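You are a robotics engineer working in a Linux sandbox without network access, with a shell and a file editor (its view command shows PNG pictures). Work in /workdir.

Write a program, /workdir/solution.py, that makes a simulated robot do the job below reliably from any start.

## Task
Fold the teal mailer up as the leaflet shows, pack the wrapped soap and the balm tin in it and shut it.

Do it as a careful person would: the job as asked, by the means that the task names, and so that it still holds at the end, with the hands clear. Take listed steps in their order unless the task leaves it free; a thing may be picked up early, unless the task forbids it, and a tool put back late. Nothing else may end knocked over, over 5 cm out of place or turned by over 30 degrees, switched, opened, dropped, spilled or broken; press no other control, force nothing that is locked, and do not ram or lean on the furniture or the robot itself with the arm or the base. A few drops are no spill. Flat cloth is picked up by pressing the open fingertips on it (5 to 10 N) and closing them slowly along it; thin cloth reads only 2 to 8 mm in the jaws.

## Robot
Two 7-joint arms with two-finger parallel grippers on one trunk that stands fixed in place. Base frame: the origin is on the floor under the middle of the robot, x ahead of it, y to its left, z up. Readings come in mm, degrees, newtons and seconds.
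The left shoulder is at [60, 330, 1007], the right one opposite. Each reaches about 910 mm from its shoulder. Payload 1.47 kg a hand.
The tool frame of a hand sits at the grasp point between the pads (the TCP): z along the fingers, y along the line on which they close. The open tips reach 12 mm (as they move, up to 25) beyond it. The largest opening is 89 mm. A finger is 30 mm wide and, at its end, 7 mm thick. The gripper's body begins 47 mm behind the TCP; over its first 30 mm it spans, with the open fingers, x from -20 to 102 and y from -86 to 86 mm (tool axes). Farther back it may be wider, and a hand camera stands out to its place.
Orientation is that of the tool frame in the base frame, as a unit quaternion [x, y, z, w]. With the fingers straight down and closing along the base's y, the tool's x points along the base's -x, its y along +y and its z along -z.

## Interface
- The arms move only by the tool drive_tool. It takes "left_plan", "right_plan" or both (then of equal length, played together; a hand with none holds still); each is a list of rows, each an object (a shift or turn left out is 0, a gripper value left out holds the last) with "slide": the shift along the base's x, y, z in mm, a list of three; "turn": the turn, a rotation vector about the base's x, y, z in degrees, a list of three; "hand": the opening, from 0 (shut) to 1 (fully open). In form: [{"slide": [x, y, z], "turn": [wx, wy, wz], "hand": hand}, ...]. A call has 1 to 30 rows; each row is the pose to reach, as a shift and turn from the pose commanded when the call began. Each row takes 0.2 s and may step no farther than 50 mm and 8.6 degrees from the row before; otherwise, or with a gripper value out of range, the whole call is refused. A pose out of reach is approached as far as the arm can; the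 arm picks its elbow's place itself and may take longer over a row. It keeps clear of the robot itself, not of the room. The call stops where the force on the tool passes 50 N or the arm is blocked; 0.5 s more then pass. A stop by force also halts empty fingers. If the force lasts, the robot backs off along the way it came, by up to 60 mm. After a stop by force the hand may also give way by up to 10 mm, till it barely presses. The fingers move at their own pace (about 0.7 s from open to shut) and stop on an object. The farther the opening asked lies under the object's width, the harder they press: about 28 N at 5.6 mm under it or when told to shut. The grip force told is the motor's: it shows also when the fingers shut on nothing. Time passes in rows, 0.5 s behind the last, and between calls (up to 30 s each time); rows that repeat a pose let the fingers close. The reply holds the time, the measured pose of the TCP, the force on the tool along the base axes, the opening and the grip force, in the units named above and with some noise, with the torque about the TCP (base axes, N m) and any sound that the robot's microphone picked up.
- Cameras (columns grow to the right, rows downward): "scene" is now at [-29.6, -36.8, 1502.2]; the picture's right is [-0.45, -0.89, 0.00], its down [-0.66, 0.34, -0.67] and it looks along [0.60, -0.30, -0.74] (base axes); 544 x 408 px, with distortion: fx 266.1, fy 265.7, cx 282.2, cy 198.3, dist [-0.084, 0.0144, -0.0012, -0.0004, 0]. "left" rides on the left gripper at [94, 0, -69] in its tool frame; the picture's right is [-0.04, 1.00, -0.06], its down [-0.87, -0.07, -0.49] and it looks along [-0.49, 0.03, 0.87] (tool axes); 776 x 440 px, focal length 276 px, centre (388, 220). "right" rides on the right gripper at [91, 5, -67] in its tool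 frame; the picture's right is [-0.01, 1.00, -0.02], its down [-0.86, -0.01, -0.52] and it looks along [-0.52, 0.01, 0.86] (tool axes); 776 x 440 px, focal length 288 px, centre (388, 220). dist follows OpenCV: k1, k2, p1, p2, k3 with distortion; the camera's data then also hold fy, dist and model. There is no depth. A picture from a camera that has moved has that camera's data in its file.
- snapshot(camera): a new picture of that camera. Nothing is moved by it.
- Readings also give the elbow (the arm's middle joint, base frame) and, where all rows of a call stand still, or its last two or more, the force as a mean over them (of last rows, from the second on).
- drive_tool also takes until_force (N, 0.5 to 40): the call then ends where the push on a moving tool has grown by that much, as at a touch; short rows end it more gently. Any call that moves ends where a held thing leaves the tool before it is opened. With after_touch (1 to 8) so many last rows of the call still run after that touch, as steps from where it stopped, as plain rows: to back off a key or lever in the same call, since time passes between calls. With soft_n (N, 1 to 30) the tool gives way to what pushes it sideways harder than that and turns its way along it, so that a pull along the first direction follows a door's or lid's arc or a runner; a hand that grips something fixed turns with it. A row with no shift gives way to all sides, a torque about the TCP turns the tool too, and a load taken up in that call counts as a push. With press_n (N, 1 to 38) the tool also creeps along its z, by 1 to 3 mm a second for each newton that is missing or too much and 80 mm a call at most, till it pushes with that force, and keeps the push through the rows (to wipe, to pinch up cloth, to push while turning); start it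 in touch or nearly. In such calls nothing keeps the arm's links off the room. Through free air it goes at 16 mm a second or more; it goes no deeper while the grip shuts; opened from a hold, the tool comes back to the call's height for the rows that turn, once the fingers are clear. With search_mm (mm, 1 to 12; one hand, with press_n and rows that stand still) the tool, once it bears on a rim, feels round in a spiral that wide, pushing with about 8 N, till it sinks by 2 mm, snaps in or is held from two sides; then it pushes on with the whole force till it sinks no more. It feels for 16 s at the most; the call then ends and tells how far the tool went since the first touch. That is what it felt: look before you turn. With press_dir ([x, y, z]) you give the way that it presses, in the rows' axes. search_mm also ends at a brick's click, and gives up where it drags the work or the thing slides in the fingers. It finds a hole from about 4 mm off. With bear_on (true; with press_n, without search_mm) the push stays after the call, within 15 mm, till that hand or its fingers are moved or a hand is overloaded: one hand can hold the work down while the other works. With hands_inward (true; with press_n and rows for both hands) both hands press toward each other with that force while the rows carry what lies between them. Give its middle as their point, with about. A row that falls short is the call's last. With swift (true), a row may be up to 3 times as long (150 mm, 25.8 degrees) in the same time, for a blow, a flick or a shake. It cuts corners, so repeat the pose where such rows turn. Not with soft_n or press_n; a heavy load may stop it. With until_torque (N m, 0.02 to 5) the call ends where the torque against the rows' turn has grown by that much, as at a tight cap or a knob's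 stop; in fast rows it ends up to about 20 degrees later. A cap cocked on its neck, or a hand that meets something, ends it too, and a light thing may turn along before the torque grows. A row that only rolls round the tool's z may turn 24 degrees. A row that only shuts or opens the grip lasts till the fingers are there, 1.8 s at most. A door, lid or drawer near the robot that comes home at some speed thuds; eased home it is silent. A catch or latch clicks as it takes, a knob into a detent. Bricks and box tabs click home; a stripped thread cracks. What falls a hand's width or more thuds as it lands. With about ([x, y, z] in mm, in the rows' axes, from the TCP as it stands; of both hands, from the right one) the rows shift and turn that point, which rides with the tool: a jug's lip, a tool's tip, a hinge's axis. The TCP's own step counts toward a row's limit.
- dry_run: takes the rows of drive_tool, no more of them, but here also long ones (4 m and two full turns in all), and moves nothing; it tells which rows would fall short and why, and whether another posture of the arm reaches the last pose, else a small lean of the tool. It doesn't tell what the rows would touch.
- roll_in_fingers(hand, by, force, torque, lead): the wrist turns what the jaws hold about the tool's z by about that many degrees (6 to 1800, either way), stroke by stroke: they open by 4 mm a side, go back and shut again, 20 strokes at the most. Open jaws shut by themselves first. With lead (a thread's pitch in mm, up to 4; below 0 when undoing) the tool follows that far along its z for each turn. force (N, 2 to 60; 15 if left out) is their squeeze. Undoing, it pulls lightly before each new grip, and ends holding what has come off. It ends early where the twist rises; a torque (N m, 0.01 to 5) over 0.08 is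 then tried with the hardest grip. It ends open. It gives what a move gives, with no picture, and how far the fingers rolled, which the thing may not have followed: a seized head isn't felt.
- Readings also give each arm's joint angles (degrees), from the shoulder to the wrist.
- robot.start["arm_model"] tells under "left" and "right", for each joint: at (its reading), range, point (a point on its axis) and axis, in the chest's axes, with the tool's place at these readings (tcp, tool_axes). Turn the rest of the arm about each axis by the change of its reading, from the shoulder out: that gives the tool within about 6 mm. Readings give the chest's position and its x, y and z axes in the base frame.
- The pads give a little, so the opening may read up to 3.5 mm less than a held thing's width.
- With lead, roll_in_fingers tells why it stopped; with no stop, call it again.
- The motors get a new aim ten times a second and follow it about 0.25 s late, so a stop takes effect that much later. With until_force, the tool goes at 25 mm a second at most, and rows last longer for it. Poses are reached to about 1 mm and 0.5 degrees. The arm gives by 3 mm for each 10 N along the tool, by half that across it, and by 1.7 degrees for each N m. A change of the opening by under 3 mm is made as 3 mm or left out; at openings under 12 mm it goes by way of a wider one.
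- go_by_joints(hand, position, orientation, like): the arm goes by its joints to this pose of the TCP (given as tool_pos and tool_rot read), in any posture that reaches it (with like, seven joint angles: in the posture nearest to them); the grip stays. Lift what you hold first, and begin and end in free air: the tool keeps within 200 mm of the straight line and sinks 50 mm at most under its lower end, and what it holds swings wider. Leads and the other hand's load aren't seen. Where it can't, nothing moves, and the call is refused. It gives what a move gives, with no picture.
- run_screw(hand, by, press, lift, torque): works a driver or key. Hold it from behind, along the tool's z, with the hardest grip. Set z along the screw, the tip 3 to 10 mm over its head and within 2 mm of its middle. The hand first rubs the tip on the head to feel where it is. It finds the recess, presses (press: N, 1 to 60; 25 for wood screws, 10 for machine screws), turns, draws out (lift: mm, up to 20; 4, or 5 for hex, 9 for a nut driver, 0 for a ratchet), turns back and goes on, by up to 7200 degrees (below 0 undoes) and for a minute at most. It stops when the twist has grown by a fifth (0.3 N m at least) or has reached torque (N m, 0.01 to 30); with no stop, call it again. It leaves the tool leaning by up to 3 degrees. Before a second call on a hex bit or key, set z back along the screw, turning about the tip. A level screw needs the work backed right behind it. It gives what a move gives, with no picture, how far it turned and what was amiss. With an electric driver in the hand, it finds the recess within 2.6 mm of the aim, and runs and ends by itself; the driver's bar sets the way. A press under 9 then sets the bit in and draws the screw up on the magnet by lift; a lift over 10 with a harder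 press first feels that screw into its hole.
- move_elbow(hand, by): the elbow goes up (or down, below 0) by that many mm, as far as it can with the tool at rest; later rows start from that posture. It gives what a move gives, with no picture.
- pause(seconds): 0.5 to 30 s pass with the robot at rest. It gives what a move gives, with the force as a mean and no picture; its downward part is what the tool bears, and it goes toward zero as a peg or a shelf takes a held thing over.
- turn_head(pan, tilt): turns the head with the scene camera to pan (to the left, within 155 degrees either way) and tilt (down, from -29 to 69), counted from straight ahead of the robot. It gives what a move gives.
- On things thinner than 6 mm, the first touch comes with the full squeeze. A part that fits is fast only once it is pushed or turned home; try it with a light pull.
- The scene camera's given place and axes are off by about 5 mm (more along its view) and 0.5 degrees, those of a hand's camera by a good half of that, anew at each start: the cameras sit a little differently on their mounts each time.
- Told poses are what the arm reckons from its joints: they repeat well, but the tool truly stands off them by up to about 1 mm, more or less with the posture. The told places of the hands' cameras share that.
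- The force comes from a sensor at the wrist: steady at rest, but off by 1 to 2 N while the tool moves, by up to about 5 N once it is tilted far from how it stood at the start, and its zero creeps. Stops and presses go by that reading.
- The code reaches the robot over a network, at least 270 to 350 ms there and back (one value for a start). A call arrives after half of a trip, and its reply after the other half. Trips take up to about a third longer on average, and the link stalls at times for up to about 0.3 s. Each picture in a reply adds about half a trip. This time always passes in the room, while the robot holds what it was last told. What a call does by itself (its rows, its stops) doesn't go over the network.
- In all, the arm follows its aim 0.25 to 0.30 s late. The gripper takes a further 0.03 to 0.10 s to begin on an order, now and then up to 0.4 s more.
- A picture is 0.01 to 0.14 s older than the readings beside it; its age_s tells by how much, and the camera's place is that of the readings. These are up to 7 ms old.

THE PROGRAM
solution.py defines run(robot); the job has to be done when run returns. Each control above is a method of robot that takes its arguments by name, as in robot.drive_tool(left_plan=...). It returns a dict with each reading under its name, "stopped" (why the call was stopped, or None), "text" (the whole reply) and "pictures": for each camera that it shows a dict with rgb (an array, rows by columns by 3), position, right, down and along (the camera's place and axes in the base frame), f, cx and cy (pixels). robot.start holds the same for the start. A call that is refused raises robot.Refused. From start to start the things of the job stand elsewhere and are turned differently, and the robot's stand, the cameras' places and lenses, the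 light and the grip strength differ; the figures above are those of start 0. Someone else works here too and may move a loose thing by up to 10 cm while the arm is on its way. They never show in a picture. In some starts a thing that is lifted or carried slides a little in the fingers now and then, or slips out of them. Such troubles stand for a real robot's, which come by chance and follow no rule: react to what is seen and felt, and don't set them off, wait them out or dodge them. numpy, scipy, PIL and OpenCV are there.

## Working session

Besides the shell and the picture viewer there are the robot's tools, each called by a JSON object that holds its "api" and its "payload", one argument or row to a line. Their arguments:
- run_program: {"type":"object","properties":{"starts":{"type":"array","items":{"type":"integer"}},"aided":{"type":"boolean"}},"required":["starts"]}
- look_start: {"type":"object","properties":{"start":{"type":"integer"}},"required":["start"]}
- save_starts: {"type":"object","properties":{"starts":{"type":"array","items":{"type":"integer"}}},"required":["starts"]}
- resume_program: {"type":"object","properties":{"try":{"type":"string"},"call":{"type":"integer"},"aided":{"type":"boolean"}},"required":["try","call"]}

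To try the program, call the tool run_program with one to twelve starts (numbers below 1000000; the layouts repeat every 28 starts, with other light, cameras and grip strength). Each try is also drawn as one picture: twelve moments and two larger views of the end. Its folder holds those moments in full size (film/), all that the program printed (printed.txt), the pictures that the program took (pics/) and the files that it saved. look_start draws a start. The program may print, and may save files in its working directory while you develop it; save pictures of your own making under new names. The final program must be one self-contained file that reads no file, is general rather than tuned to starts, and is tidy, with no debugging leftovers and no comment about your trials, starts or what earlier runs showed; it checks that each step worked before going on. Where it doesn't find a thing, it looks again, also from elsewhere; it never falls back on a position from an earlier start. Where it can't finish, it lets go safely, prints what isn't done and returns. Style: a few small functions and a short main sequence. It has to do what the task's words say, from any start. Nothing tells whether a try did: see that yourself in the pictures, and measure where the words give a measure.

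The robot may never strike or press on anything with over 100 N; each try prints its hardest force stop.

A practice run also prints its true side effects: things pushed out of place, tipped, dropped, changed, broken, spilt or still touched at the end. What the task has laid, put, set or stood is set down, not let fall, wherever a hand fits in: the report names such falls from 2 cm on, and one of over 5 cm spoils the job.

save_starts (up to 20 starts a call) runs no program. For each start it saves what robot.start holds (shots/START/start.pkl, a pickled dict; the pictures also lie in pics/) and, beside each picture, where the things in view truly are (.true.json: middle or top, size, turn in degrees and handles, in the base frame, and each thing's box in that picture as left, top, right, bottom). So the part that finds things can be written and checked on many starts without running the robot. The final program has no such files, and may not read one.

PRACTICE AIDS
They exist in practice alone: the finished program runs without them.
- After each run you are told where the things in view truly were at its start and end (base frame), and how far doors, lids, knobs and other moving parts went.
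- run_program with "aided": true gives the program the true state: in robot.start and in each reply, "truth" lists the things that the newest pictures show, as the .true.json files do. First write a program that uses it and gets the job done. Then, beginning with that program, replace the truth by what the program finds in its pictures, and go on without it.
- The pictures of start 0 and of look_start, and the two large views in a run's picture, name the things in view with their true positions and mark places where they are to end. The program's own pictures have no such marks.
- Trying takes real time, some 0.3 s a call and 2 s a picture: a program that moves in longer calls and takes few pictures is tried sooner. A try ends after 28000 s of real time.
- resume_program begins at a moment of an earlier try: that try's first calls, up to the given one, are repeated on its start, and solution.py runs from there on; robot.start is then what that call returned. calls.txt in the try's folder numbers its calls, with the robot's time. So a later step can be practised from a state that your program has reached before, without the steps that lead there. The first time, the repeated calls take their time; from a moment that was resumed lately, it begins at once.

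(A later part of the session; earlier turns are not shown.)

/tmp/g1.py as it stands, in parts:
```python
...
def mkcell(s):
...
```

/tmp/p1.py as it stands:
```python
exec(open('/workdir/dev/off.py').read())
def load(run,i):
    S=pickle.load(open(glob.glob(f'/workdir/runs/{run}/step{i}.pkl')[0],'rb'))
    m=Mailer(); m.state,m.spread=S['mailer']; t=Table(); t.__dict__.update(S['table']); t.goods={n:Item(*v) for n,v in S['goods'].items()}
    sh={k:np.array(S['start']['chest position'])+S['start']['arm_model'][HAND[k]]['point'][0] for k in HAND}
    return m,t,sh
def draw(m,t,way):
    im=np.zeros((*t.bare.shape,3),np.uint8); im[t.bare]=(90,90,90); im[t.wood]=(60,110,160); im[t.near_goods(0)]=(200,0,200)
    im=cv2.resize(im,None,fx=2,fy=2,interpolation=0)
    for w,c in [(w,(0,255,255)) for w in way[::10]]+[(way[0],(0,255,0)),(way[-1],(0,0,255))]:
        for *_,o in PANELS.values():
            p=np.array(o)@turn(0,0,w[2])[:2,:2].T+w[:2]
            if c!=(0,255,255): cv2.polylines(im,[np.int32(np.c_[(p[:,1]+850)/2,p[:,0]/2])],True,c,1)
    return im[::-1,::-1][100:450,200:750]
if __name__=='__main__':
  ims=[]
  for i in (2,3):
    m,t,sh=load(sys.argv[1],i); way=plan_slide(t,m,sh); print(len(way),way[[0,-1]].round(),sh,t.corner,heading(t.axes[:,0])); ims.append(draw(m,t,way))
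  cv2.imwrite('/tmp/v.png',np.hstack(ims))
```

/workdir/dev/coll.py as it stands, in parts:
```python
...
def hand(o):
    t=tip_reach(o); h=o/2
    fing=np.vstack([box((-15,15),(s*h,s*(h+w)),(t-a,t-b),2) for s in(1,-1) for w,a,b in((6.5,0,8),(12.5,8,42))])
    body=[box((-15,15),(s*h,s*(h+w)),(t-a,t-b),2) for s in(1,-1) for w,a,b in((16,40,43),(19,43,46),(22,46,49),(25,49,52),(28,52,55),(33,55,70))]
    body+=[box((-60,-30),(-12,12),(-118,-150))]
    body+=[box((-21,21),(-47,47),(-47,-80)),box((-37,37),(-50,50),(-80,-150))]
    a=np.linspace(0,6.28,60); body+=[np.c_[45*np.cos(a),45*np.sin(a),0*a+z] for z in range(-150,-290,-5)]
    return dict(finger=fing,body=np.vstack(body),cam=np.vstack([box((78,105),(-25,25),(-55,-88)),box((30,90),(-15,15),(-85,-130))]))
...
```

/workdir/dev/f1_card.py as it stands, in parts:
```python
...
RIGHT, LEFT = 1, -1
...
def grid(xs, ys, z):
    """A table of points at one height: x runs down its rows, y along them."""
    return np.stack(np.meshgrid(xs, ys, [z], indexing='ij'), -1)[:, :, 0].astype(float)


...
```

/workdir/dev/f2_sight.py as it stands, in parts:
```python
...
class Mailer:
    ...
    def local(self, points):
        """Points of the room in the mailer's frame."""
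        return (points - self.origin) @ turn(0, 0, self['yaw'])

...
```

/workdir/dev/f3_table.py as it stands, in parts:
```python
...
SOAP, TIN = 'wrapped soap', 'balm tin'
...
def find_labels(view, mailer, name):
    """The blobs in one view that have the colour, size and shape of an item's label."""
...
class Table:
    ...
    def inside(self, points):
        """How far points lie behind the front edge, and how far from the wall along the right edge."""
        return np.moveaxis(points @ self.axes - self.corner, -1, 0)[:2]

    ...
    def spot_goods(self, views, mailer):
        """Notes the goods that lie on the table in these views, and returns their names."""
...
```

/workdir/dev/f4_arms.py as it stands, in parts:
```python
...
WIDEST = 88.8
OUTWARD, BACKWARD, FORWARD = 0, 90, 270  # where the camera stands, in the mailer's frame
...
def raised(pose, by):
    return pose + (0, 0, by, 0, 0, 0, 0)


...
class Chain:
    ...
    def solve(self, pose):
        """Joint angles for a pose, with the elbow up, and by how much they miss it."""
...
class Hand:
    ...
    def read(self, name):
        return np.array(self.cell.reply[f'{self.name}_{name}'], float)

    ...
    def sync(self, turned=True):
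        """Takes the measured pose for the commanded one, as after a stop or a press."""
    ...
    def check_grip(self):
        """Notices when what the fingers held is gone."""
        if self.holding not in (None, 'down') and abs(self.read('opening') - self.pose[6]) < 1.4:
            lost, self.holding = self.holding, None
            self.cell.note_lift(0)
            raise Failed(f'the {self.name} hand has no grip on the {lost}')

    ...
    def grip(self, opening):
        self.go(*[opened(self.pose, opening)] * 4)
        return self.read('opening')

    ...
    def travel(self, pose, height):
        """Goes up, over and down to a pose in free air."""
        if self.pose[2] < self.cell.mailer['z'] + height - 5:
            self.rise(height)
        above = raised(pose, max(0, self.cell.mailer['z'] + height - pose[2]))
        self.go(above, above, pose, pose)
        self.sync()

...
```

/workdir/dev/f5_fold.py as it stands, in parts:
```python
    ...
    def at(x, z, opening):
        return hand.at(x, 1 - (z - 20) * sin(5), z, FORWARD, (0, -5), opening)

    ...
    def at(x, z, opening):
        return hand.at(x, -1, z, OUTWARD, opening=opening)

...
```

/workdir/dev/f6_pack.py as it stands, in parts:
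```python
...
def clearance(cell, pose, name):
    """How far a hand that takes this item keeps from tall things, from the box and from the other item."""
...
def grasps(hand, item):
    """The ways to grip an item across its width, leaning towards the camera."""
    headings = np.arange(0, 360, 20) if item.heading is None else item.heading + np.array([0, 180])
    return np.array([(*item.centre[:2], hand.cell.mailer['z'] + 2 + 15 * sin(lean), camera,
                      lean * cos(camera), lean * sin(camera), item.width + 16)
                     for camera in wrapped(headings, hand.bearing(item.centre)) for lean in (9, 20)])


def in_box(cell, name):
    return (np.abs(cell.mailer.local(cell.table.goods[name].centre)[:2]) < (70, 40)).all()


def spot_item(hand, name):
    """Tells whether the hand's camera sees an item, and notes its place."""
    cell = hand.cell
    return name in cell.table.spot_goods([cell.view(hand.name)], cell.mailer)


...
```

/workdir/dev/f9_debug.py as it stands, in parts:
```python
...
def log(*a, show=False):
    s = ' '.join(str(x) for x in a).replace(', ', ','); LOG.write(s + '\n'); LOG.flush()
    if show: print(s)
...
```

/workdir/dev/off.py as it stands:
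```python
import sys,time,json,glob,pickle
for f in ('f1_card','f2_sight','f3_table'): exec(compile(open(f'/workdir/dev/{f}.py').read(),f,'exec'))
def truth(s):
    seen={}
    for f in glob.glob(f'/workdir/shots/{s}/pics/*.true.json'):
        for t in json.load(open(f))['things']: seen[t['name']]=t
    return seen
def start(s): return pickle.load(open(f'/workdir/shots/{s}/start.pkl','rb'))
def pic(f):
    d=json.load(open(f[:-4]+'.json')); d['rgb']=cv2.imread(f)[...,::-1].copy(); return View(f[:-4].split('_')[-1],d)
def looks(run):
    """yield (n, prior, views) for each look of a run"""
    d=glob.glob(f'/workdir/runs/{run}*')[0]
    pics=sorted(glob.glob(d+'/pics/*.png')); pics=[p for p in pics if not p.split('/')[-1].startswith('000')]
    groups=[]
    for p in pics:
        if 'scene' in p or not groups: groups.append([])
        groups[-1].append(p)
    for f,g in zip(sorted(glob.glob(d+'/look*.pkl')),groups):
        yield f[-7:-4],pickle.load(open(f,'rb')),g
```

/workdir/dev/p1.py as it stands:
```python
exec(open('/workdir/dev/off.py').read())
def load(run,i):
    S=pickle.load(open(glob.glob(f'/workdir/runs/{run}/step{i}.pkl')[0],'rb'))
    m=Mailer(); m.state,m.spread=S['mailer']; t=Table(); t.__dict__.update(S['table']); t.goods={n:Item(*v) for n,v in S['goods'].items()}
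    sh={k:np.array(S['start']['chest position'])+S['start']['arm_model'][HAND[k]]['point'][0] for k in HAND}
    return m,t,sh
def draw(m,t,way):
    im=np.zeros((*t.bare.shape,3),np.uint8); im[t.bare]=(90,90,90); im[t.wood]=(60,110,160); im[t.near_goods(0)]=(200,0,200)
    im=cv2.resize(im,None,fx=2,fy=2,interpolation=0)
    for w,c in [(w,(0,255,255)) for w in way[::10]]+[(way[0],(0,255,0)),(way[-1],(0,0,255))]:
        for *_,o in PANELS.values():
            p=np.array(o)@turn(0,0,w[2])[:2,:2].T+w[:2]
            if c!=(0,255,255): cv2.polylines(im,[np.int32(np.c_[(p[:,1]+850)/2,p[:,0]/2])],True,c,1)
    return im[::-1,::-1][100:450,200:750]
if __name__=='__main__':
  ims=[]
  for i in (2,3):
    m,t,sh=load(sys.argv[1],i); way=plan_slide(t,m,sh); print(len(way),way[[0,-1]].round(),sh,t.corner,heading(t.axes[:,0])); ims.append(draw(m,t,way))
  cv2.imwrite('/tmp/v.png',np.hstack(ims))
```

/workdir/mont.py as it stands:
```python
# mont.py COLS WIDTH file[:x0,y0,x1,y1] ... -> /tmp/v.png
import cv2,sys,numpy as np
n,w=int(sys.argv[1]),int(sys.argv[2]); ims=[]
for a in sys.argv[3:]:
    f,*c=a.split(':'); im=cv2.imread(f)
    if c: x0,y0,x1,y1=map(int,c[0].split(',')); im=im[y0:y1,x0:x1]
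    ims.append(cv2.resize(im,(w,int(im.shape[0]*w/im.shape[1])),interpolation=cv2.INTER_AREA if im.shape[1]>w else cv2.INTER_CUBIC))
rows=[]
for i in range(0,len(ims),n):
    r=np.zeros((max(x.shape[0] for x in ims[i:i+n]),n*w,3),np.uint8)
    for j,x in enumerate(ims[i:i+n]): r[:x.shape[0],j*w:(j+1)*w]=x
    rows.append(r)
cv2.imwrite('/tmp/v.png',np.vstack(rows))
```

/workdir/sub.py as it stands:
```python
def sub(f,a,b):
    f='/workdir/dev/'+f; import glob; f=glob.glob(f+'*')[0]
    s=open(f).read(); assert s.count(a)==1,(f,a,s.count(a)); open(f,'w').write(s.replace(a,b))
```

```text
truly, at the end (base frame, mm): teal mailer right wall top middle [539.0, -251.0, 808.0], turned to 89.8 degrees (shut 90.0, open 0.0); teal mailer left wall top middle [581.0, -75.0, 808.0], turned to 92.2 degrees (shut 90.0, open 0.0); teal mailer right outer wall middle [539.0, -254.0, 779.0], turned to 89.5 degrees (shut 90.0, open 0.0); teal mailer right lid wing middle [542.0, -243.0, 784.0], turned to 89.0 degrees (shut 90.0, open 0.0); teal mailer left outer wall middle [581.0, -72.0, 779.0], turned to 89.5 degrees (shut 90.0, open 0.0); teal mailer left lid wing middle [579.0, -83.0, 784.0], turned to 89.0 degrees (shut 90.0, open 0.0); teal mailer lid middle [561.0, -163.0, 806.0], turned to 91.5 degrees (shut 90.0, open 0.0); scrap tin middle [421.0, 49.0, 761.0], turned -72.0 degrees; teal mailer front wall middle [505.0, -150.0, 779.0], turned to 89.5 degrees (shut 90.0, open 0.0); teal mailer back wall middle [615.0, -176.0, 779.0], turned to 90.9 degrees (shut 90.0, open 0.0); knurled top nut middle [506.0, 271.0, 884.0], turned -90.0 degrees; chrome handle middle [473.0, 271.0, 868.0], turned -90.0 degrees; chrome dome middle [506.0, 271.0, 841.0], turned -90.0 degrees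; leaflet middle [920.0, -232.0, 881.0], turned -89.0 degrees
truly, parts that move: teal mailer left front ear turns from 90 (shut) to 0 (open) degrees: -0 at the start, -6 to 137.1 on the way, 89.5 at the end; teal mailer front wall turns from 90 (shut) to 0 (open) degrees: 0 at the start, 0 to 137.7 on the way, 89.5 at the end; teal mailer right inner wall turns from 90 (shut) to 0 (open) degrees: 0 at the start, 0 to 108.4 on the way, 89.5 at the end; teal mailer left outer wall turns from 90 (shut) to 0 (open) degrees: -0 at the start, -0.1 to 94.4 on the way, 89.5 at the end; teal mailer left wall top turns from 90 (shut) to 0 (open) degrees: 0 at the start, -0.3 to 99.4 on the way, 92.2 at the end; teal mailer right wall top turns from 90 (shut) to 0 (open) degrees: 0 at the start, 0 to 99.2 on the way, 89.8 at the end; teal mailer left inner wall turns from 90 (shut) to 0 (open) degrees: 0 at the start, 0 to 109.1 on the way, 87 at the end; teal mailer right outer wall turns from 90 (shut) to 0 (open) degrees: -0 at the start, -0 to 94 on the way, 89.5 at the end
END ALL #467 bw=91 fw=90 lbe=90 lfe=90 liw=87 llw=89 low=90 lwt=92 l=92 rbe=90 rfe=90 riw=90 rlw=89 row=90 rwt=90 tf=88 D[1,1,0] -0

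start 48: the program ran to its end; ended at 1149 s after 495 calls; force stops 0; side effects: none; picture: runs/085_start48/film.png
truly, at the start (base frame, mm): teal mailer middle [468.0, -221.0, 737.0], turned 14.0 degrees; wrapped soap middle [392.0, -458.0, 746.0], turned 18.0 degrees; teal mailer inside top [467.0, -218.0, 739.0], turned 14.0 degrees; balm tin middle [500.0, -425.0, 746.0], turned -59.0 degrees; teal mailer left front ear middle [378.0, -332.0, 737.0], turned to -0.0 degrees (shut 90.0, open 0.0); teal mailer left inner wall middle [286.0, -268.0, 737.0], turned to -0.0 degrees (shut 90.0, open 0.0); teal mailer left wall top middle [317.0, -260.0, 737.0], turned to -0.0 degrees (shut 90.0, open 0.0); teal mailer left outer wall middle [349.0, -252.0, 737.0], turned to -0.0 degrees (shut 90.0, open 0.0); teal mailer lid middle [427.0, -56.0, 737.0], turned to -0.0 degrees (shut 90.0, open 0.0); teal mailer back wall middle [447.0, -138.0, 737.0], turned to -0.0 degrees (shut 90.0, open 0.0); teal mailer right lid wing middle [527.0, -30.0, 737.0], turned to 0.0 degrees (shut 90.0, open 0.0); teal mailer right back ear middle [559.0, -111.0, 737.0], turned to 0.0 degrees (shut 90.0, open 0.0); teal mailer tuck flap middle [407.0, 22.0, 737.0], turned to -0.0 degrees (shut 90.0, open 0.0); teal mailer left lid wing middle [326.0, -81.0, 737.0], turned to 0.0 degrees (shut 90.0, open 0.0); teal mailer left back ear middle [336.0, -168.0, 737.0], turned to 0.0 degrees (shut 90.0, open 0.0); teal mailer front wall middle [489.0, -305.0, 737.0], turned to 0.0 degrees (shut 90.0, open 0.0)
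truly, at the end (base frame, mm): teal mailer right wall top middle [536.0, -242.0, 797.0], turned to 88.1 degrees (shut 90.0, open 0.0); teal mailer left wall top middle [577.0, -67.0, 796.0], turned to 92.6 degrees (shut 90.0, open 0.0); teal mailer right outer wall middle [535.0, -246.0, 767.0], turned to 89.5 degrees (shut 90.0, open 0.0); teal mailer right lid wing middle [538.0, -235.0, 772.0], turned to 89.0 degrees (shut 90.0, open 0.0); teal mailer left outer wall middle [578.0, -63.0, 767.0], turned to 89.5 degrees (shut 90.0, open 0.0); teal mailer right inner wall middle [537.0, -239.0, 768.0], turned to 91.2 degrees (shut 90.0, open 0.0); teal mailer left lid wing middle [576.0, -74.0, 773.0], turned to 89.0 degrees (shut 90.0, open 0.0); teal mailer left inner wall middle [576.0, -70.0, 767.0], turned to 86.7 degrees (shut 90.0, open 0.0); teal mailer lid middle [557.0, -155.0, 794.0], turned to 91.5 degrees (shut 90.0, open 0.0); teal mailer front wall middle [501.0, -142.0, 767.0], turned to 89.3 degrees (shut 90.0, open 0.0); teal mailer tuck flap middle [504.0, -142.0, 766.0], turned to 88.1 degrees (shut 90.0, open 0.0); teal mailer back wall middle [611.0, -167.0, 767.0], turned to 90.9 degrees (shut 90.0, open 0.0); scrap tin middle [405.0, 129.0, 751.0], turned -63.0 degrees; knurled top nut middle [480.0, 350.0, 873.0], turned -92.0 degrees; chrome handle middle [447.0, 351.0, 856.0], turned -92.0 degrees; chrome dome middle [480.0, 350.0, 829.0], turned -92.0 degrees
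truly, parts that move: teal mailer left front ear turns from 90 (shut) to 0 (open) degrees: -0 at the start, -5 to 137.2 on the way, 89.5 at the end; teal mailer left inner wall turns from 90 (shut) to 0 (open) degrees: -0 at the start, -0 to 109.3 on the way, 86.7 at the end; teal mailer left wall top turns from 90 (shut) to 0 (open) degrees: -0 at the start, -0.3 to 99.4 on the way, 92.6 at the end; teal mailer left outer wall turns from 90 (shut) to 0 (open) degrees: -0 at the start, -0 to 94.6 on the way, 89.5 at the end; teal mailer lid turns from 90 (shut) to 0 (open) degrees: -0 at the start, -3.7 to 91.5 on the way, 91.5 at the end; teal mailer back wall turns from 90 (shut) to 0 (open) degrees: -0 at the start, -0 to 92.2 on the way, 90.9 at the end; teal mailer right lid wing turns from 90 (shut) to 0 (open) degrees: 0 at the start, -1.4 to 129 on the way, 89 at the end; teal mailer right back ear turns from 90 (shut) to 0 (open) degrees: 0 at the start, -5.3 to 127.6 on the way, 89.5 at the end
  !#310 lock_side/roll_inner_wall:1187 stopped in row 5 (left hand): the held thing left the tool; the commanded pose is now the measured one
END ALL #495 bw=91 fw=89 lbe=90 lfe=90 liw=87 llw=89 low=90 lwt=93 l=92 rbe=90 rfe=90 riw=91 rlw=89 row=90 rwt=88 tf=88 D[0,-1,-1] -0

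start 50: the program ran to its end; ended at 1130 s after 499 calls; force stops 0; side effects: none; picture: runs/085_start50/film.png
truly, at the start (base frame, mm): teal mailer middle [427.0, -111.0, 751.0], turned -50.0 degrees; wrapped soap middle [523.0, -420.0, 759.0], turned 179.0 degrees; teal mailer inside top [430.0, -108.0, 752.0], turned -50.0 degrees; balm tin middle [398.0, -471.0, 758.0], turned -79.0 degrees; teal mailer back wall middle [493.0, -55.0, 751.0], turned to -0.0 degrees (shut 90.0, open 0.0); teal mailer left back ear middle [417.0, 32.0, 751.0], turned to 0.0 degrees (shut 90.0, open 0.0); teal mailer left outer wall middle [347.0, -17.0, 751.0], turned to -0.0 degrees (shut 90.0, open 0.0); teal mailer lid middle [557.0, 0.0, 751.0], turned to -0.0 degrees (shut 90.0, open 0.0); teal mailer right back ear middle [566.0, -143.0, 751.0], turned to 0.0 degrees (shut 90.0, open 0.0); teal mailer front wall middle [362.0, -166.0, 751.0], turned to 0.0 degrees (shut 90.0, open 0.0); teal mailer right outer wall middle [507.0, -204.0, 751.0], turned to -0.0 degrees (shut 90.0, open 0.0); teal mailer left wall top middle [326.0, 8.0, 751.0], turned to 0.0 degrees (shut 90.0, open 0.0); teal mailer left lid wing middle [491.0, 79.0, 751.0], turned to 0.0 degrees (shut 90.0, open 0.0); teal mailer right lid wing middle [625.0, -79.0, 751.0], turned to 0.0 degrees (shut 90.0, open 0.0); teal mailer left front ear middle [288.0, -78.0, 751.0], turned to -0.0 degrees (shut 90.0, open 0.0); teal mailer right wall top middle [528.0, -229.0, 751.0], turned to 0.0 degrees (shut 90.0, open 0.0)
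truly, at the end (base frame, mm): teal mailer right wall top middle [512.0, -156.0, 810.0], turned to 89.6 degrees (shut 90.0, open 0.0); teal mailer left wall top middle [533.0, 23.0, 810.0], turned to 89.9 degrees (shut 90.0, open 0.0); teal mailer right outer wall middle [512.0, -159.0, 781.0], turned to 89.5 degrees (shut 90.0, open 0.0); teal mailer right lid wing middle [514.0, -148.0, 786.0], turned to 89.0 degrees (shut 90.0, open 0.0); teal mailer right inner wall middle [513.0, -152.0, 781.0], turned to 89.7 degrees (shut 90.0, open 0.0); teal mailer left outer wall middle [534.0, 27.0, 781.0], turned to 89.5 degrees (shut 90.0, open 0.0); teal mailer left lid wing middle [533.0, 15.0, 786.0], turned to 89.0 degrees (shut 90.0, open 0.0); teal mailer left inner wall middle [533.0, 19.0, 781.0], turned to 89.4 degrees (shut 90.0, open 0.0); teal mailer lid middle [523.0, -66.0, 807.0], turned to 91.5 degrees (shut 90.0, open 0.0); teal mailer front wall middle [466.0, -60.0, 780.0], turned to 89.4 degrees (shut 90.0, open 0.0); scrap tin middle [357.0, 204.0, 764.0], turned -81.0 degrees; teal mailer back wall middle [578.0, -73.0, 780.0], turned to 90.9 degrees (shut 90.0, open 0.0); knurled top nut middle [372.0, 342.0, 886.0], turned -86.0 degrees; chrome handle middle [339.0, 340.0, 869.0], turned -86.0 degrees; chrome dome middle [372.0, 342.0, 843.0], turned -86.0 degrees; leaflet middle [808.0, -70.0, 882.0], turned -87.0 degrees
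truly, parts that move: teal mailer back wall turns from 90 (shut) to 0 (open) degrees: -0 at the start, -0 to 92.4 on the way, 90.9 at the end; teal mailer left back ear turns from 90 (shut) to 0 (open) degrees: 0 at the start, -5.2 to 133.7 on the way, 89.5 at the end; teal mailer left outer wall turns from 90 (shut) to 0 (open) degrees: -0 at the start, -0 to 93.9 on the way, 89.5 at the end; teal mailer lid turns from 90 (shut) to 0 (open) degrees: -0 at the start, -4.3 to 91.5 on the way, 91.5 at the end; teal mailer right back ear turns from 90 (shut) to 0 (open) degrees: 0 at the start, -5.2 to 129.9 on the way, 89.5 at the end; teal mailer front wall turns from 90 (shut) to 0 (open) degrees: 0 at the start, 0 to 137.9 on the way, 89.4 at the end; teal mailer right outer wall turns from 90 (shut) to 0 (open) degrees: -0 at the start, -0 to 93.6 on the way, 89.5 at the end; teal mailer left wall top turns from 90 (shut) to 0 (open) degrees: 0 at the start, -0.3 to 98.6 on the way, 89.9 at the end
13 pack: the balm tin is not where it was
END ALL #499 bw=91 fw=89 lbe=90 lfe=90 liw=89 llw=89 low=90 lwt=90 l=92 rbe=90 rfe=90 riw=90 rlw=89 row=90 rwt=90 tf=88 D[0,-1,-1] -1

start 51: the program ran to its end; ended at 944 s after 409 calls; force stops 0; side effects: none; picture: runs/085_start51/film.png
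truly, at the start (base frame, mm): teal mailer middle [533.0, -110.0, 734.0], turned -33.0 degrees; wrapped soap middle [417.0, -313.0, 743.0], turned -116.0 degrees; teal mailer inside top [535.0, -107.0, 735.0], turned -33.0 degrees; balm tin middle [486.0, -447.0, 741.0], turned 10.0 degrees; teal mailer left outer wall middle [429.0, -44.0, 734.0], turned to -0.0 degrees (shut 90.0, open 0.0); teal mailer left back ear middle [482.0, 23.0, 734.0], turned to 0.0 degrees (shut 90.0, open 0.0); teal mailer left wall top middle [402.0, -26.0, 734.0], turned to 0.0 degrees (shut 90.0, open 0.0); teal mailer left inner wall middle [375.0, -8.0, 734.0], turned to 0.0 degrees (shut 90.0, open 0.0); teal mailer back wall middle [580.0, -38.0, 734.0], turned to -0.0 degrees (shut 90.0, open 0.0); teal mailer left front ear middle [390.0, -119.0, 734.0], turned to -0.0 degrees (shut 90.0, open 0.0); teal mailer left lid wing middle [539.0, 90.0, 734.0], turned to 0.0 degrees (shut 90.0, open 0.0); teal mailer front wall middle [486.0, -182.0, 734.0], turned to 0.0 degrees (shut 90.0, open 0.0); teal mailer lid middle [625.0, 33.0, 734.0], turned to -0.0 degrees (shut 90.0, open 0.0); scrap tin middle [457.0, 189.0, 746.0], turned -63.0 degrees; teal mailer right back ear middle [675.0, -102.0, 734.0], turned to 0.0 degrees (shut 90.0, open 0.0); teal mailer right outer wall middle [636.0, -177.0, 734.0], turned to -0.0 degrees (shut 90.0, open 0.0)
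truly, at the end (base frame, mm): teal mailer middle [520.0, -107.0, 734.0], turned -100.0 degrees; wrapped soap middle [395.0, -212.0, 743.0], turned 135.0 degrees; teal mailer inside top [524.0, -108.0, 735.0], turned -100.0 degrees; balm tin middle [486.0, -447.0, 741.0], turned 10.0 degrees; teal mailer left lid wing middle [594.0, -15.0, 849.0], turned to 0.0 degrees (shut 90.0, open 0.0); teal mailer right lid wing middle [556.0, -219.0, 849.0], turned to 1.3 degrees (shut 90.0, open 0.0); teal mailer left wall top middle [537.0, -18.0, 793.0], turned to 90.1 degrees (shut 90.0, open 0.0); teal mailer right wall top middle [504.0, -196.0, 793.0], turned to 82.7 degrees (shut 90.0, open 0.0); teal mailer left outer wall middle [537.0, -15.0, 764.0], turned to 89.5 degrees (shut 90.0, open 0.0); teal mailer right outer wall middle [504.0, -199.0, 764.0], turned to 89.6 degrees (shut 90.0, open 0.0); teal mailer left inner wall middle [536.0, -22.0, 764.0], turned to 89.2 degrees (shut 90.0, open 0.0); teal mailer right inner wall middle [505.0, -192.0, 765.0], turned to 96.6 degrees (shut 90.0, open 0.0); teal mailer tuck flap middle [573.0, -117.0, 929.0], turned to 0.0 degrees (shut 90.0, open 0.0); teal mailer right back ear middle [536.0, -201.0, 762.0], turned to 89.5 degrees (shut 90.0, open 0.0); teal mailer lid middle [575.0, -117.0, 848.0], turned to 2.4 degrees (shut 90.0, open 0.0); scrap tin middle [457.0, 189.0, 746.0], turned -63.0 degrees
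truly, parts that move: teal mailer left outer wall turns from 90 (shut) to 0 (open) degrees: -0 at the start, -0 to 94.3 on the way, 89.5 at the end; teal mailer left back ear turns from 90 (shut) to 0 (open) degrees: 0 at the start, -1.5 to 133.1 on the way, 90 at the end; teal mailer left wall top turns from 90 (shut) to 0 (open) degrees: 0 at the start, -0.3 to 99.3 on the way, 90.1 at the end; teal mailer left inner wall turns from 90 (shut) to 0 (open) degrees: 0 at the start, 0 to 108 on the way, 89.2 at the end; teal mailer back wall turns from 90 (shut) to 0 (open) degrees: -0 at the start, -0 to 90.9 on the way, 89.2 at the end; teal mailer left front ear turns from 90 (shut) to 0 (open) degrees: -0 at the start, -4 to 136.5 on the way, 89.5 at the end; teal mailer left lid wing turns from 90 (shut) to 0 (open) degrees: 0 at the start, 0 to 0 on the way, 0 at the end; teal mailer front wall turns from 90 (shut) to 0 (open) degrees: 0 at the start, 0 to 136.7 on the way, 89.2 at the end
  !#359 park/swing:689 heard: thud | stopped (right hand): the held thing left the tool; the commanded pose is now the measured one
12 pack: stopped (right hand): the held thing left the tool; the commanded pose is now the measured one
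the right hand has no grip on the wrapped soap
  !#383 set_down/rise:674 stopped in row 6 (right hand): the held thing left the tool; the commanded pose is now the measured one
12 pack: the right hand has no grip on the wrapped soap
12 pack: no room for the hand at the wrapped soap
END 12 #409 bw=89 fw=89 lbe=90 lfe=90 liw=89 low=90 lwt=90 l=2 rbe=90 rfe=90 riw=97 row=90 rwt=83 D[-1,-1,0] 1

start 55: the program ran to its end; ended at 1160 s after 487 calls; force stops 0; side effects: none; picture: runs/085_start55/film.png
truly, at the start (base frame, mm): teal mailer middle [533.0, 164.0, 739.0], turned -53.0 degrees; wrapped soap middle [650.0, -151.0, 747.0], turned -42.0 degrees; teal mailer inside top [537.0, 166.0, 740.0], turned -53.0 degrees; balm tin middle [809.0, -22.0, 747.0], turned 107.0 degrees; teal mailer left front ear middle [397.0, 204.0, 739.0], turned to -0.0 degrees (shut 90.0, open 0.0); teal mailer left outer wall middle [459.0, 262.0, 739.0], turned to -0.0 degrees (shut 90.0, open 0.0); teal mailer left wall top middle [439.0, 288.0, 739.0], turned to 0.0 degrees (shut 90.0, open 0.0); teal mailer left inner wall middle [420.0, 314.0, 739.0], turned to 0.0 degrees (shut 90.0, open 0.0); teal mailer front wall middle [465.0, 112.0, 739.0], turned to 0.0 degrees (shut 90.0, open 0.0); teal mailer left back ear middle [532.0, 306.0, 739.0], turned to 0.0 degrees (shut 90.0, open 0.0); teal mailer back wall middle [602.0, 216.0, 739.0], turned to -0.0 degrees (shut 90.0, open 0.0); teal mailer right front ear middle [535.0, 21.0, 739.0], turned to -0.0 degrees (shut 90.0, open 0.0); scrap tin middle [390.0, 464.0, 752.0], turned -66.0 degrees; teal mailer left lid wing middle [607.0, 350.0, 739.0], turned to 0.0 degrees (shut 90.0, open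 0.0); teal mailer right outer wall middle [608.0, 66.0, 739.0], turned to -0.0 degrees (shut 90.0, open 0.0); teal mailer lid middle [669.0, 266.0, 739.0], turned to -0.0 degrees (shut 90.0, open 0.0)
truly, at the end (base frame, mm): teal mailer left wall top middle [569.0, 224.0, 798.0], turned to 89.5 degrees (shut 90.0, open 0.0); teal mailer right wall top middle [598.0, 46.0, 798.0], turned to 91.4 degrees (shut 90.0, open 0.0); teal mailer left outer wall middle [569.0, 228.0, 768.0], turned to 89.5 degrees (shut 90.0, open 0.0); teal mailer left lid wing middle [571.0, 217.0, 774.0], turned to 89.0 degrees (shut 90.0, open 0.0); teal mailer right outer wall middle [599.0, 43.0, 768.0], turned to 89.5 degrees (shut 90.0, open 0.0); teal mailer right lid wing middle [597.0, 54.0, 774.0], turned to 89.0 degrees (shut 90.0, open 0.0); teal mailer lid middle [584.0, 135.0, 795.0], turned to 91.5 degrees (shut 90.0, open 0.0); teal mailer front wall middle [528.0, 126.0, 768.0], turned to 89.5 degrees (shut 90.0, open 0.0); teal mailer back wall middle [639.0, 144.0, 768.0], turned to 90.9 degrees (shut 90.0, open 0.0); scrap tin middle [390.0, 464.0, 752.0], turned -66.0 degrees; knurled top nut middle [344.0, 597.0, 874.0], turned -60.0 degrees; chrome handle middle [316.0, 580.0, 857.0], turned -60.0 degrees; chrome dome middle [344.0, 597.0, 831.0], turned -60.0 degrees; leaflet middle [881.0, 465.0, 870.0], turned -70.0 degrees
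truly, parts that move: teal mailer left front ear turns from 90 (shut) to 0 (open) degrees: -0 at the start, -6.7 to 134.5 on the way, 89.5 at the end; teal mailer left outer wall turns from 90 (shut) to 0 (open) degrees: -0 at the start, -0 to 94.3 on the way, 89.5 at the end; teal mailer left wall top turns from 90 (shut) to 0 (open) degrees: 0 at the start, 0 to 99.5 on the way, 89.5 at the end; teal mailer left inner wall turns from 90 (shut) to 0 (open) degrees: 0 at the start, 0 to 108.6 on the way, 89.8 at the end; teal mailer front wall turns from 90 (shut) to 0 (open) degrees: 0 at the start, 0 to 138.1 on the way, 89.5 at the end; teal mailer left back ear turns from 90 (shut) to 0 (open) degrees: 0 at the start, -5.4 to 133.9 on the way, 89.5 at the end; teal mailer back wall turns from 90 (shut) to 0 (open) degrees: -0 at the start, -0 to 91.4 on the way, 90.9 at the end; teal mailer right front ear turns from 90 (shut) to 0 (open) degrees: -0 at the start, -6.7 to 134.5 on the way, 89.5 at the end
END ALL #487 bw=91 fw=90 lbe=90 lfe=90 liw=90 llw=89 low=90 lwt=90 l=92 rbe=90 rfe=90 riw=88 rlw=89 row=90 rwt=91 tf=88 D[0,1,0] 0
```

```bash
cd /workdir; for s in 38 40; do sed -n '/pack the balm/,$p' runs/085_start$s/log.txt | sed 's/ q\[[^]]*\]//g' | grep come_down | cut -c1-100 | head -3; ls runs/085_start$s/pics/*png | tail -3 | tr '\n' ' '; echo; done; sed -n '/pack the wrapped/,$p' runs/085_start51/log.txt | sed 's/ q\[[^]]*\]//g' | grep -v "park/\|look" | cut -c1-130; python3 mont.py 3 400 $(ls runs/085_start38/pics/*png | tail -3) $(ls runs/085_start40/pics/*png | tail -3)
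```

```text
#374 871s come_down/travel:682 r[217.1,45.5,164.8] F[0.2,0.4,-0.1] o67  D[0,-1,0] 0
#389 893s come_down/travel:682 r[217.3,46.9,164.2] F[0.1,0.3,0.0] o68  D[1,-1,0] 0
#404 916s come_down/travel:682 r[216.8,47.2,164.1] F[0.2,0.0,-0.1] o68  D[1,-1,0] 0
runs/085_start38/pics/439_right.png runs/085_start38/pics/440_left.png runs/085_start38/pics/444_right.png 
#351 838s come_down/travel:682 r[301.9,181.1,167.2] F[0.2,0.5,-0.1] o67  D[0,-2,0] 1
#353 841s pick_up/come_down:1309 r[302.3,181.7,76.6] F[0.3,0.0,0.0] o67  D[0,-2,0] 1
#355 843s pick_up/come_down:1309 r[301.8,181.9,30.9] F[0.2,0.1,0.1] o67  D[0,-2,0] 1
runs/085_start40/pics/432_right.png runs/085_start40/pics/434_right.png runs/085_start40/pics/436_right.png 
== 12 pack the wrapped soap call 334
#336 815s let_go/grip:666 r[90.2,-6.8,25.8] F[-0.6,0.1,-0.1] o22  D[0,-3,0] 0
#337 816s travel/rise:674 r[90.9,-7.0,111.3] F[-0.7,0.3,0.0] o22  D[0,-3,0] 0
#341 823s pack/travel:682 l[250.1,-20.4,200.2] F[-0.4,0.6,-0.1] o0  D[0,-3,0] 0
#348 838s come_down/travel:682 r[223.4,-65.5,163.4] F[-0.4,0.5,0.3] o70  D[0,-2,0] 0
#350 840s pick_up/come_down:1309 r[221.3,-64.8,74.9] F[-0.6,0.7,0.4] o70  D[0,-2,0] 0
#352 842s pick_up/come_down:1309 r[221.9,-65.3,28.6] F[-0.7,0.6,0.5] o70  D[0,-2,0] 0
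#354 844s pick_up/come_down:1309 r[222.0,-64.0,27.0] F[-0.6,0.5,0.2] o70  D[0,-2,0] 0
#355 847s pack/pick_up:1339 r[222.0,-64.3,5.1] F[-0.4,0.4,0.3] o70  D[0,-2,0] 0
#356 849s pick_up/grip:666 r[222.5,-64.7,6.4] F[-0.7,0.8,-0.9] o53  D[0,-2,0] 0
#357 851s set_down/rise:674 r[222.2,-64.6,162.1] F[-0.7,0.5,-0.3] o53  D[0,-2,0] 0
#367 873s pack/travel:682 l[249.7,-19.8,199.8] F[-0.3,0.4,0.1] o0  D[0,-2,0] 0
#374 885s come_down/travel:682 r[174.1,-30.7,164.2] F[-0.3,0.0,0.5] o70  D[0,-2,0] 0
#376 888s pick_up/come_down:1309 r[172.1,-30.6,73.9] F[-0.5,0.2,0.5] o70  D[0,-2,0] 0
#378 890s pick_up/come_down:1309 r[173.3,-31.6,28.3] F[-0.4,0.1,0.6] o70  D[0,-2,0] 0
#380 892s pick_up/come_down:1309 r[172.3,-31.4,26.6] F[-0.3,-0.1,0.6] o70  D[0,-2,0] 0
#381 894s pack/pick_up:1339 r[172.4,-31.8,4.1] F[-0.4,0.2,0.6] o70  D[0,-2,0] 0
#382 896s pick_up/grip:666 r[172.6,-31.1,5.2] F[-0.4,0.1,0.5] o53  D[0,-2,0] 0
#383 898s set_down/rise:674 r[173.1,-31.9,154.3] F[-0.4,0.4,0.2] o46  D[0,-2,0] 0
  !#383 set_down/rise:674 stopped in row 6 (right hand): the held thing left the tool; the commanded pose is now the measured one
#390 911s pack/travel:682 l[250.1,-20.2,200.5] F[-0.2,0.5,-0.4] o0  D[0,-2,0] 0
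#397 923s come_down/travel:682 r[170.7,-31.2,178.8] F[-0.9,0.4,0.1] o0  D[0,-2,0] 0
#399 925s draw_out/come_down:1309 r[171.7,-31.6,89.1] F[-0.7,0.2,0.2] o0  D[0,-2,0] 0
#401 927s draw_out/come_down:1309 r[171.8,-32.3,40.9] F[-0.8,0.1,0.1] o0  D[0,-2,0] 0
#402 934s draw_out/touch:671 r[171.8,-32.0,10.7] F[-0.7,0.1,0.3] o0  D[0,-2,0] 0
#403 936s draw_out/rise:674 r[172.4,-32.6,160.4] F[-0.7,0.3,-0.4] o0  D[0,-2,0] 0
END 12 #409 bw=89 fw=89 lbe=90 lfe=90 liw=89 low=90 lwt=90 l=2 rbe=90 rfe=90 riw=97 row=90 rwt=83 D[-1,-1,0] 1
```

View /tmp/v.png

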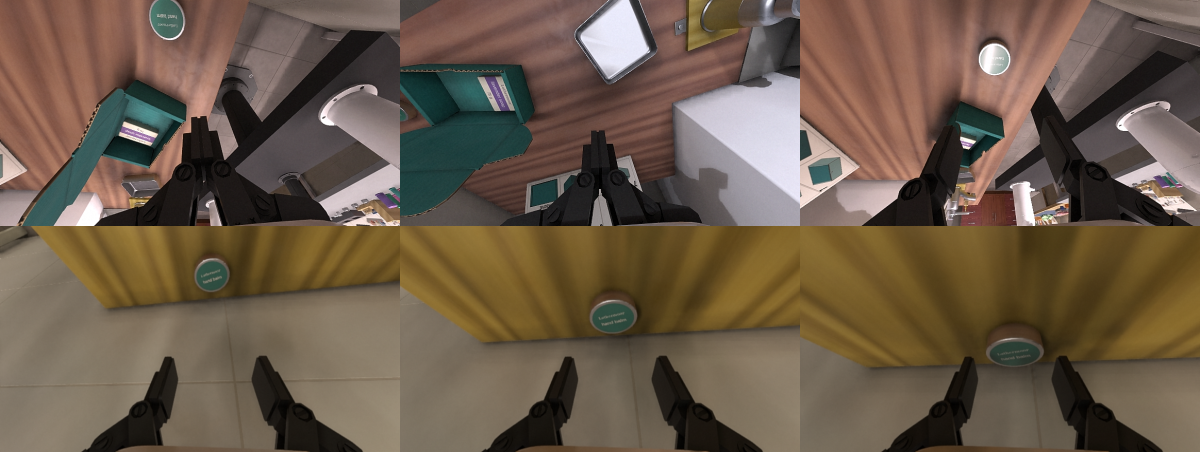

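```bash
cd /workdir && cat > dev/det.py <<'E'
exec(open('/workdir/dev/p1.py').read().split("if __name__")[0])
for r in sys.argv[1:]:
  for d in sorted(glob.glob(f'/workdir/runs/{r}*')):
    n=d.split('/')[-1]; s=int(n.split('start')[1])
    if not glob.glob(d+'/step12.pkl'): continue
    m,t,sh=load(n,12); T=truth(s%28); P=sorted(glob.glob(d+'/pics/*.png')); out=[]
    c12=pickle.load(open(d+'/step12.pkl','rb'))['calls']; snaps=[int(l.split()[0]) for l in open(d+'/calls.txt') if 'snapshot' in l]
    P=P[3:]; grips=[int(l.split()[0][1:]) for l in open(d+'/log.txt') if 'pick_up/grip' in l or 'draw_out/touch' in l]+[9999,9999]
    for name,end in ((SOAP,grips[0]),(TIN,grips[1])):
        c=np.r_[T[name]['centre'][:2],m['z']+19]; txt=''; G=[]
        for p,k in zip(P,snaps):
            if not c12<k<end or 'left' in p: continue
            v=pic(p); g=c+grid(np.arange(-12,13,3),np.arange(-12,13,3),0); rgb=v.at(v.rgb,m.state,g); hue=np.median(v.at(v.hue,m.state,g),(0,1))
            if v.at(v.rgb,m.state,c+grid([-35,35],[-35,35],0)).min()==0 or np.median(rgb)<30: continue
            f=[i for i in find_labels(v,m,name) if np.linalg.norm(i.centre-c)<15]
            txt+=v.camera[0].upper() if f else v.camera[0]+(f'({p[-13:-10]} {hue[0]:.2f})' if name==TIN and v.camera=='right' else '')
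            if f and name==TIN: G.append(hue[0])
        out.append(txt+(f' min{min(G):.2f}' if G else ''))
    print(s,*out,flush=True)
E
python3 dev/det.py 085 084
```

```text
38 SRRR SRSR min0.36
39 srssRRRR sRSSRRRSRRRR min0.28
40 sRRRR sRRRr(364 0.24)RsRRRr(396 0.20)sRRRr(416 0.21)sRRRr(436 0.20) min0.30
42 sRRRR SRr(330 0.31)r(332 0.20)SRRRR min0.30
44 sRRRR SRRSRRRR min0.36
46 sRRRR sRRSRRRR min0.42
48 sRRRR SRSRRRR min0.43
50 SRRRR SRRr(360 0.36)r(362 0.26)SRRr(392 -0.19)sr(403 -0.20)r(408 -0.19)r(410 -0.19)r(412 -0.14) min0.41
51 sRRRR SRSR min0.40
55 SRRRR sRRr(350 0.01)sssssRRR min0.59
1 sRRRR SRRRSRRRR min0.39
21 sssRRRR SRSRSr(347 0.20)SRSR min0.44
27 sRRRR sRRr(348 -0.15)ssssRRRr(380 0.29)sRRRr(400 0.27)sRRRr(420 0.30) min0.37
5 sRRRR SRRr(418 0.44)r(420 0.17)RSRRRR min0.49
6 sRRRR SRRr(347 -0.05)r(349 -0.07)RSRRRR min0.43
7 SRRRrSRRRrSRRRr SRRRRSRRRRSRRRR min0.38
8 sRRRR SRRr(334 0.38)r(336 0.25)SRRRR min0.29
9 sRRRR SRRRRRSRRRR min0.46
```

```bash
cd /workdir && cat > /tmp/ed.py <<'E'
import sys; sys.path.insert(0,'/workdir')
from sub import sub
sub('f3', """    teal = (green > 0.2) & (view.at(view.rgb, mailer.state, spots)[..., 1] > 30)
    masks = [(blue - 2 * green > 0.42) & (blue - green > 0.1) if name == SOAP else teal]
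""", """    lit = view.at(view.rgb, mailer.state, spots)[..., 1] > 30
    teal = lit & (green > 0.2)
    masks = [(blue - 2 * green > 0.42) & (blue - green > 0.1)] if name == SOAP else [teal, lit & (green > 0.08)]
""")
sub('f3', """                    self.goods[name], seen[name] = item, distance
""", """                    self.goods[name], seen[name] = item, distance
                    break
""")
sub('f6', '''def spot_item(hand, name):
    """Tells whether the hand's camera sees an item, and notes its place."""
    cell = hand.cell
    return name in cell.table.spot_goods([cell.view(hand.name)], cell.mailer)
''', '''def follow_item(hand, name):
    """Notes where the hand's camera sees an item. Glare may hide its label, but bare wood means that it is gone."""
    cell, view = hand.cell, hand.cell.view(hand.name)
    patch = cell.table.goods[name].centre + grid((-5, 0, 5), (-5, 0, 5), 0)
    gone = view.at(view.layers, cell.mailer.state, patch)[..., 1].mean() > 0.5
    return name in cell.table.spot_goods([view], cell.mailer) or not gone


def seen_in_box(hand, name):
    cell = hand.cell
    for x in (0, 45, -45):
        hand.travel(hand.at(x, -5, 135, FORWARD, opening=WIDEST), 135)
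        if name in cell.table.spot_goods([cell.view(hand.name)], cell.mailer):
            return in_box(cell, name)
    return False
''')
sub('f6', "seen = spot_item(hand, name)", "seen = follow_item(hand, name)")
sub('f6', """    hand.travel(hand.at(0, -5, 135, FORWARD, opening=WIDEST), 135)
    return spot_item(hand, name) and in_box(cell, name)
""", """    return seen_in_box(hand, name)
""")
sub('f6', "if abs(hand.grip(goods[name].width - 9) - goods[name].width) > 6:", "if abs(hand.grip(goods[name].width - 14) - goods[name].width) > 9:")
sub('f4', """        self.sync()
        if self.cell.reply['stopped']:""", """        self.sync()
        self.check_grip()
        if self.cell.reply['stopped']:""")
sub('f7', "three times at the most", "five times at the most")
sub('f7', "for _ in range(3):", "for _ in range(5):")
E
python3 /tmp/ed.py; python3 dev/det.py 085_start40 085_start42 085_start50; cat > /tmp/g5.py <<'E'
exec(open('/workdir/dev/g1.py').read().split("if __name__")[0])
c,T,views=mkcell(23); c.mailer.state.update(x=520,y=-107,yaw=-100); G=c.table.goods; h=c.hands[RIGHT]; c.table.big=cKDTree([[9999,9999]])
G[SOAP]=G[SOAP]._replace(centre=np.r_[395,-212,G[SOAP].centre[2]],heading=135); print(c.mailer.local(G[SOAP].centre),c.table.inside(G[SOAP].centre))
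for p in grasps(h,G[SOAP]):
    print(p.round(),clearance(c,p,SOAP).round(),*[(h.chain.solve(raised(p,u))[0].round(),h.chain.solve(raised(p,u))[1].round()) for u in (0,160)])
E
python3 /tmp/g5.py
```

```text
40 sRRRR sRRRr(364 0.24)RsRRRRsRRRRsRRRR min0.20
42 sRRRR SRr(330 0.31)r(332 0.20)SRRRR min0.30
50 SRRRR SRRr(360 0.36)RSRRr(392 -0.19)sr(403 -0.20)r(408 -0.19)r(410 -0.19)r(412 -0.14) min0.26
[ 125.11083627 -104.86791047   19.        ] [111.73904898 347.88144811]
[ 395. -212.  739.  135.   -6.    6.   69.] 0.0 (array([ 21.,   5.,  -1., 155., -26.,  18., -90.]), np.float64(0.0)) (array([  25.,  -21.,   -0.,  148.,  -11.,   51., -104.]), np.float64(0.0))
[ 395. -212.  741.  135.  -14.   14.   69.] 8.0 (array([ 25.,   5.,  -2., 154., -54.,  23., -60.]), np.float64(0.0)) (array([ 28., -23.,   2., 150., -25.,  50., -89.]), np.float64(0.0))
[ 395. -212.  739.  -45.    6.   -6.   69.] 0.0 (array([ 16.,   8.,   1., 148.,  16.,  29.,  47.]), np.float64(0.0)) (array([ 15., -15.,  -0., 140.,   9.,  59.,  55.]), np.float64(0.0))
[ 395. -212.  741.  -45.   14.  -14.   69.] 0.0 (array([  9.,  12.,   2., 142.,  25.,  41.,  35.]), np.float64(0.0)) (array([  9.,  -9.,  -1., 135.,  17.,  68.,  45.]), np.float64(0.0))
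```

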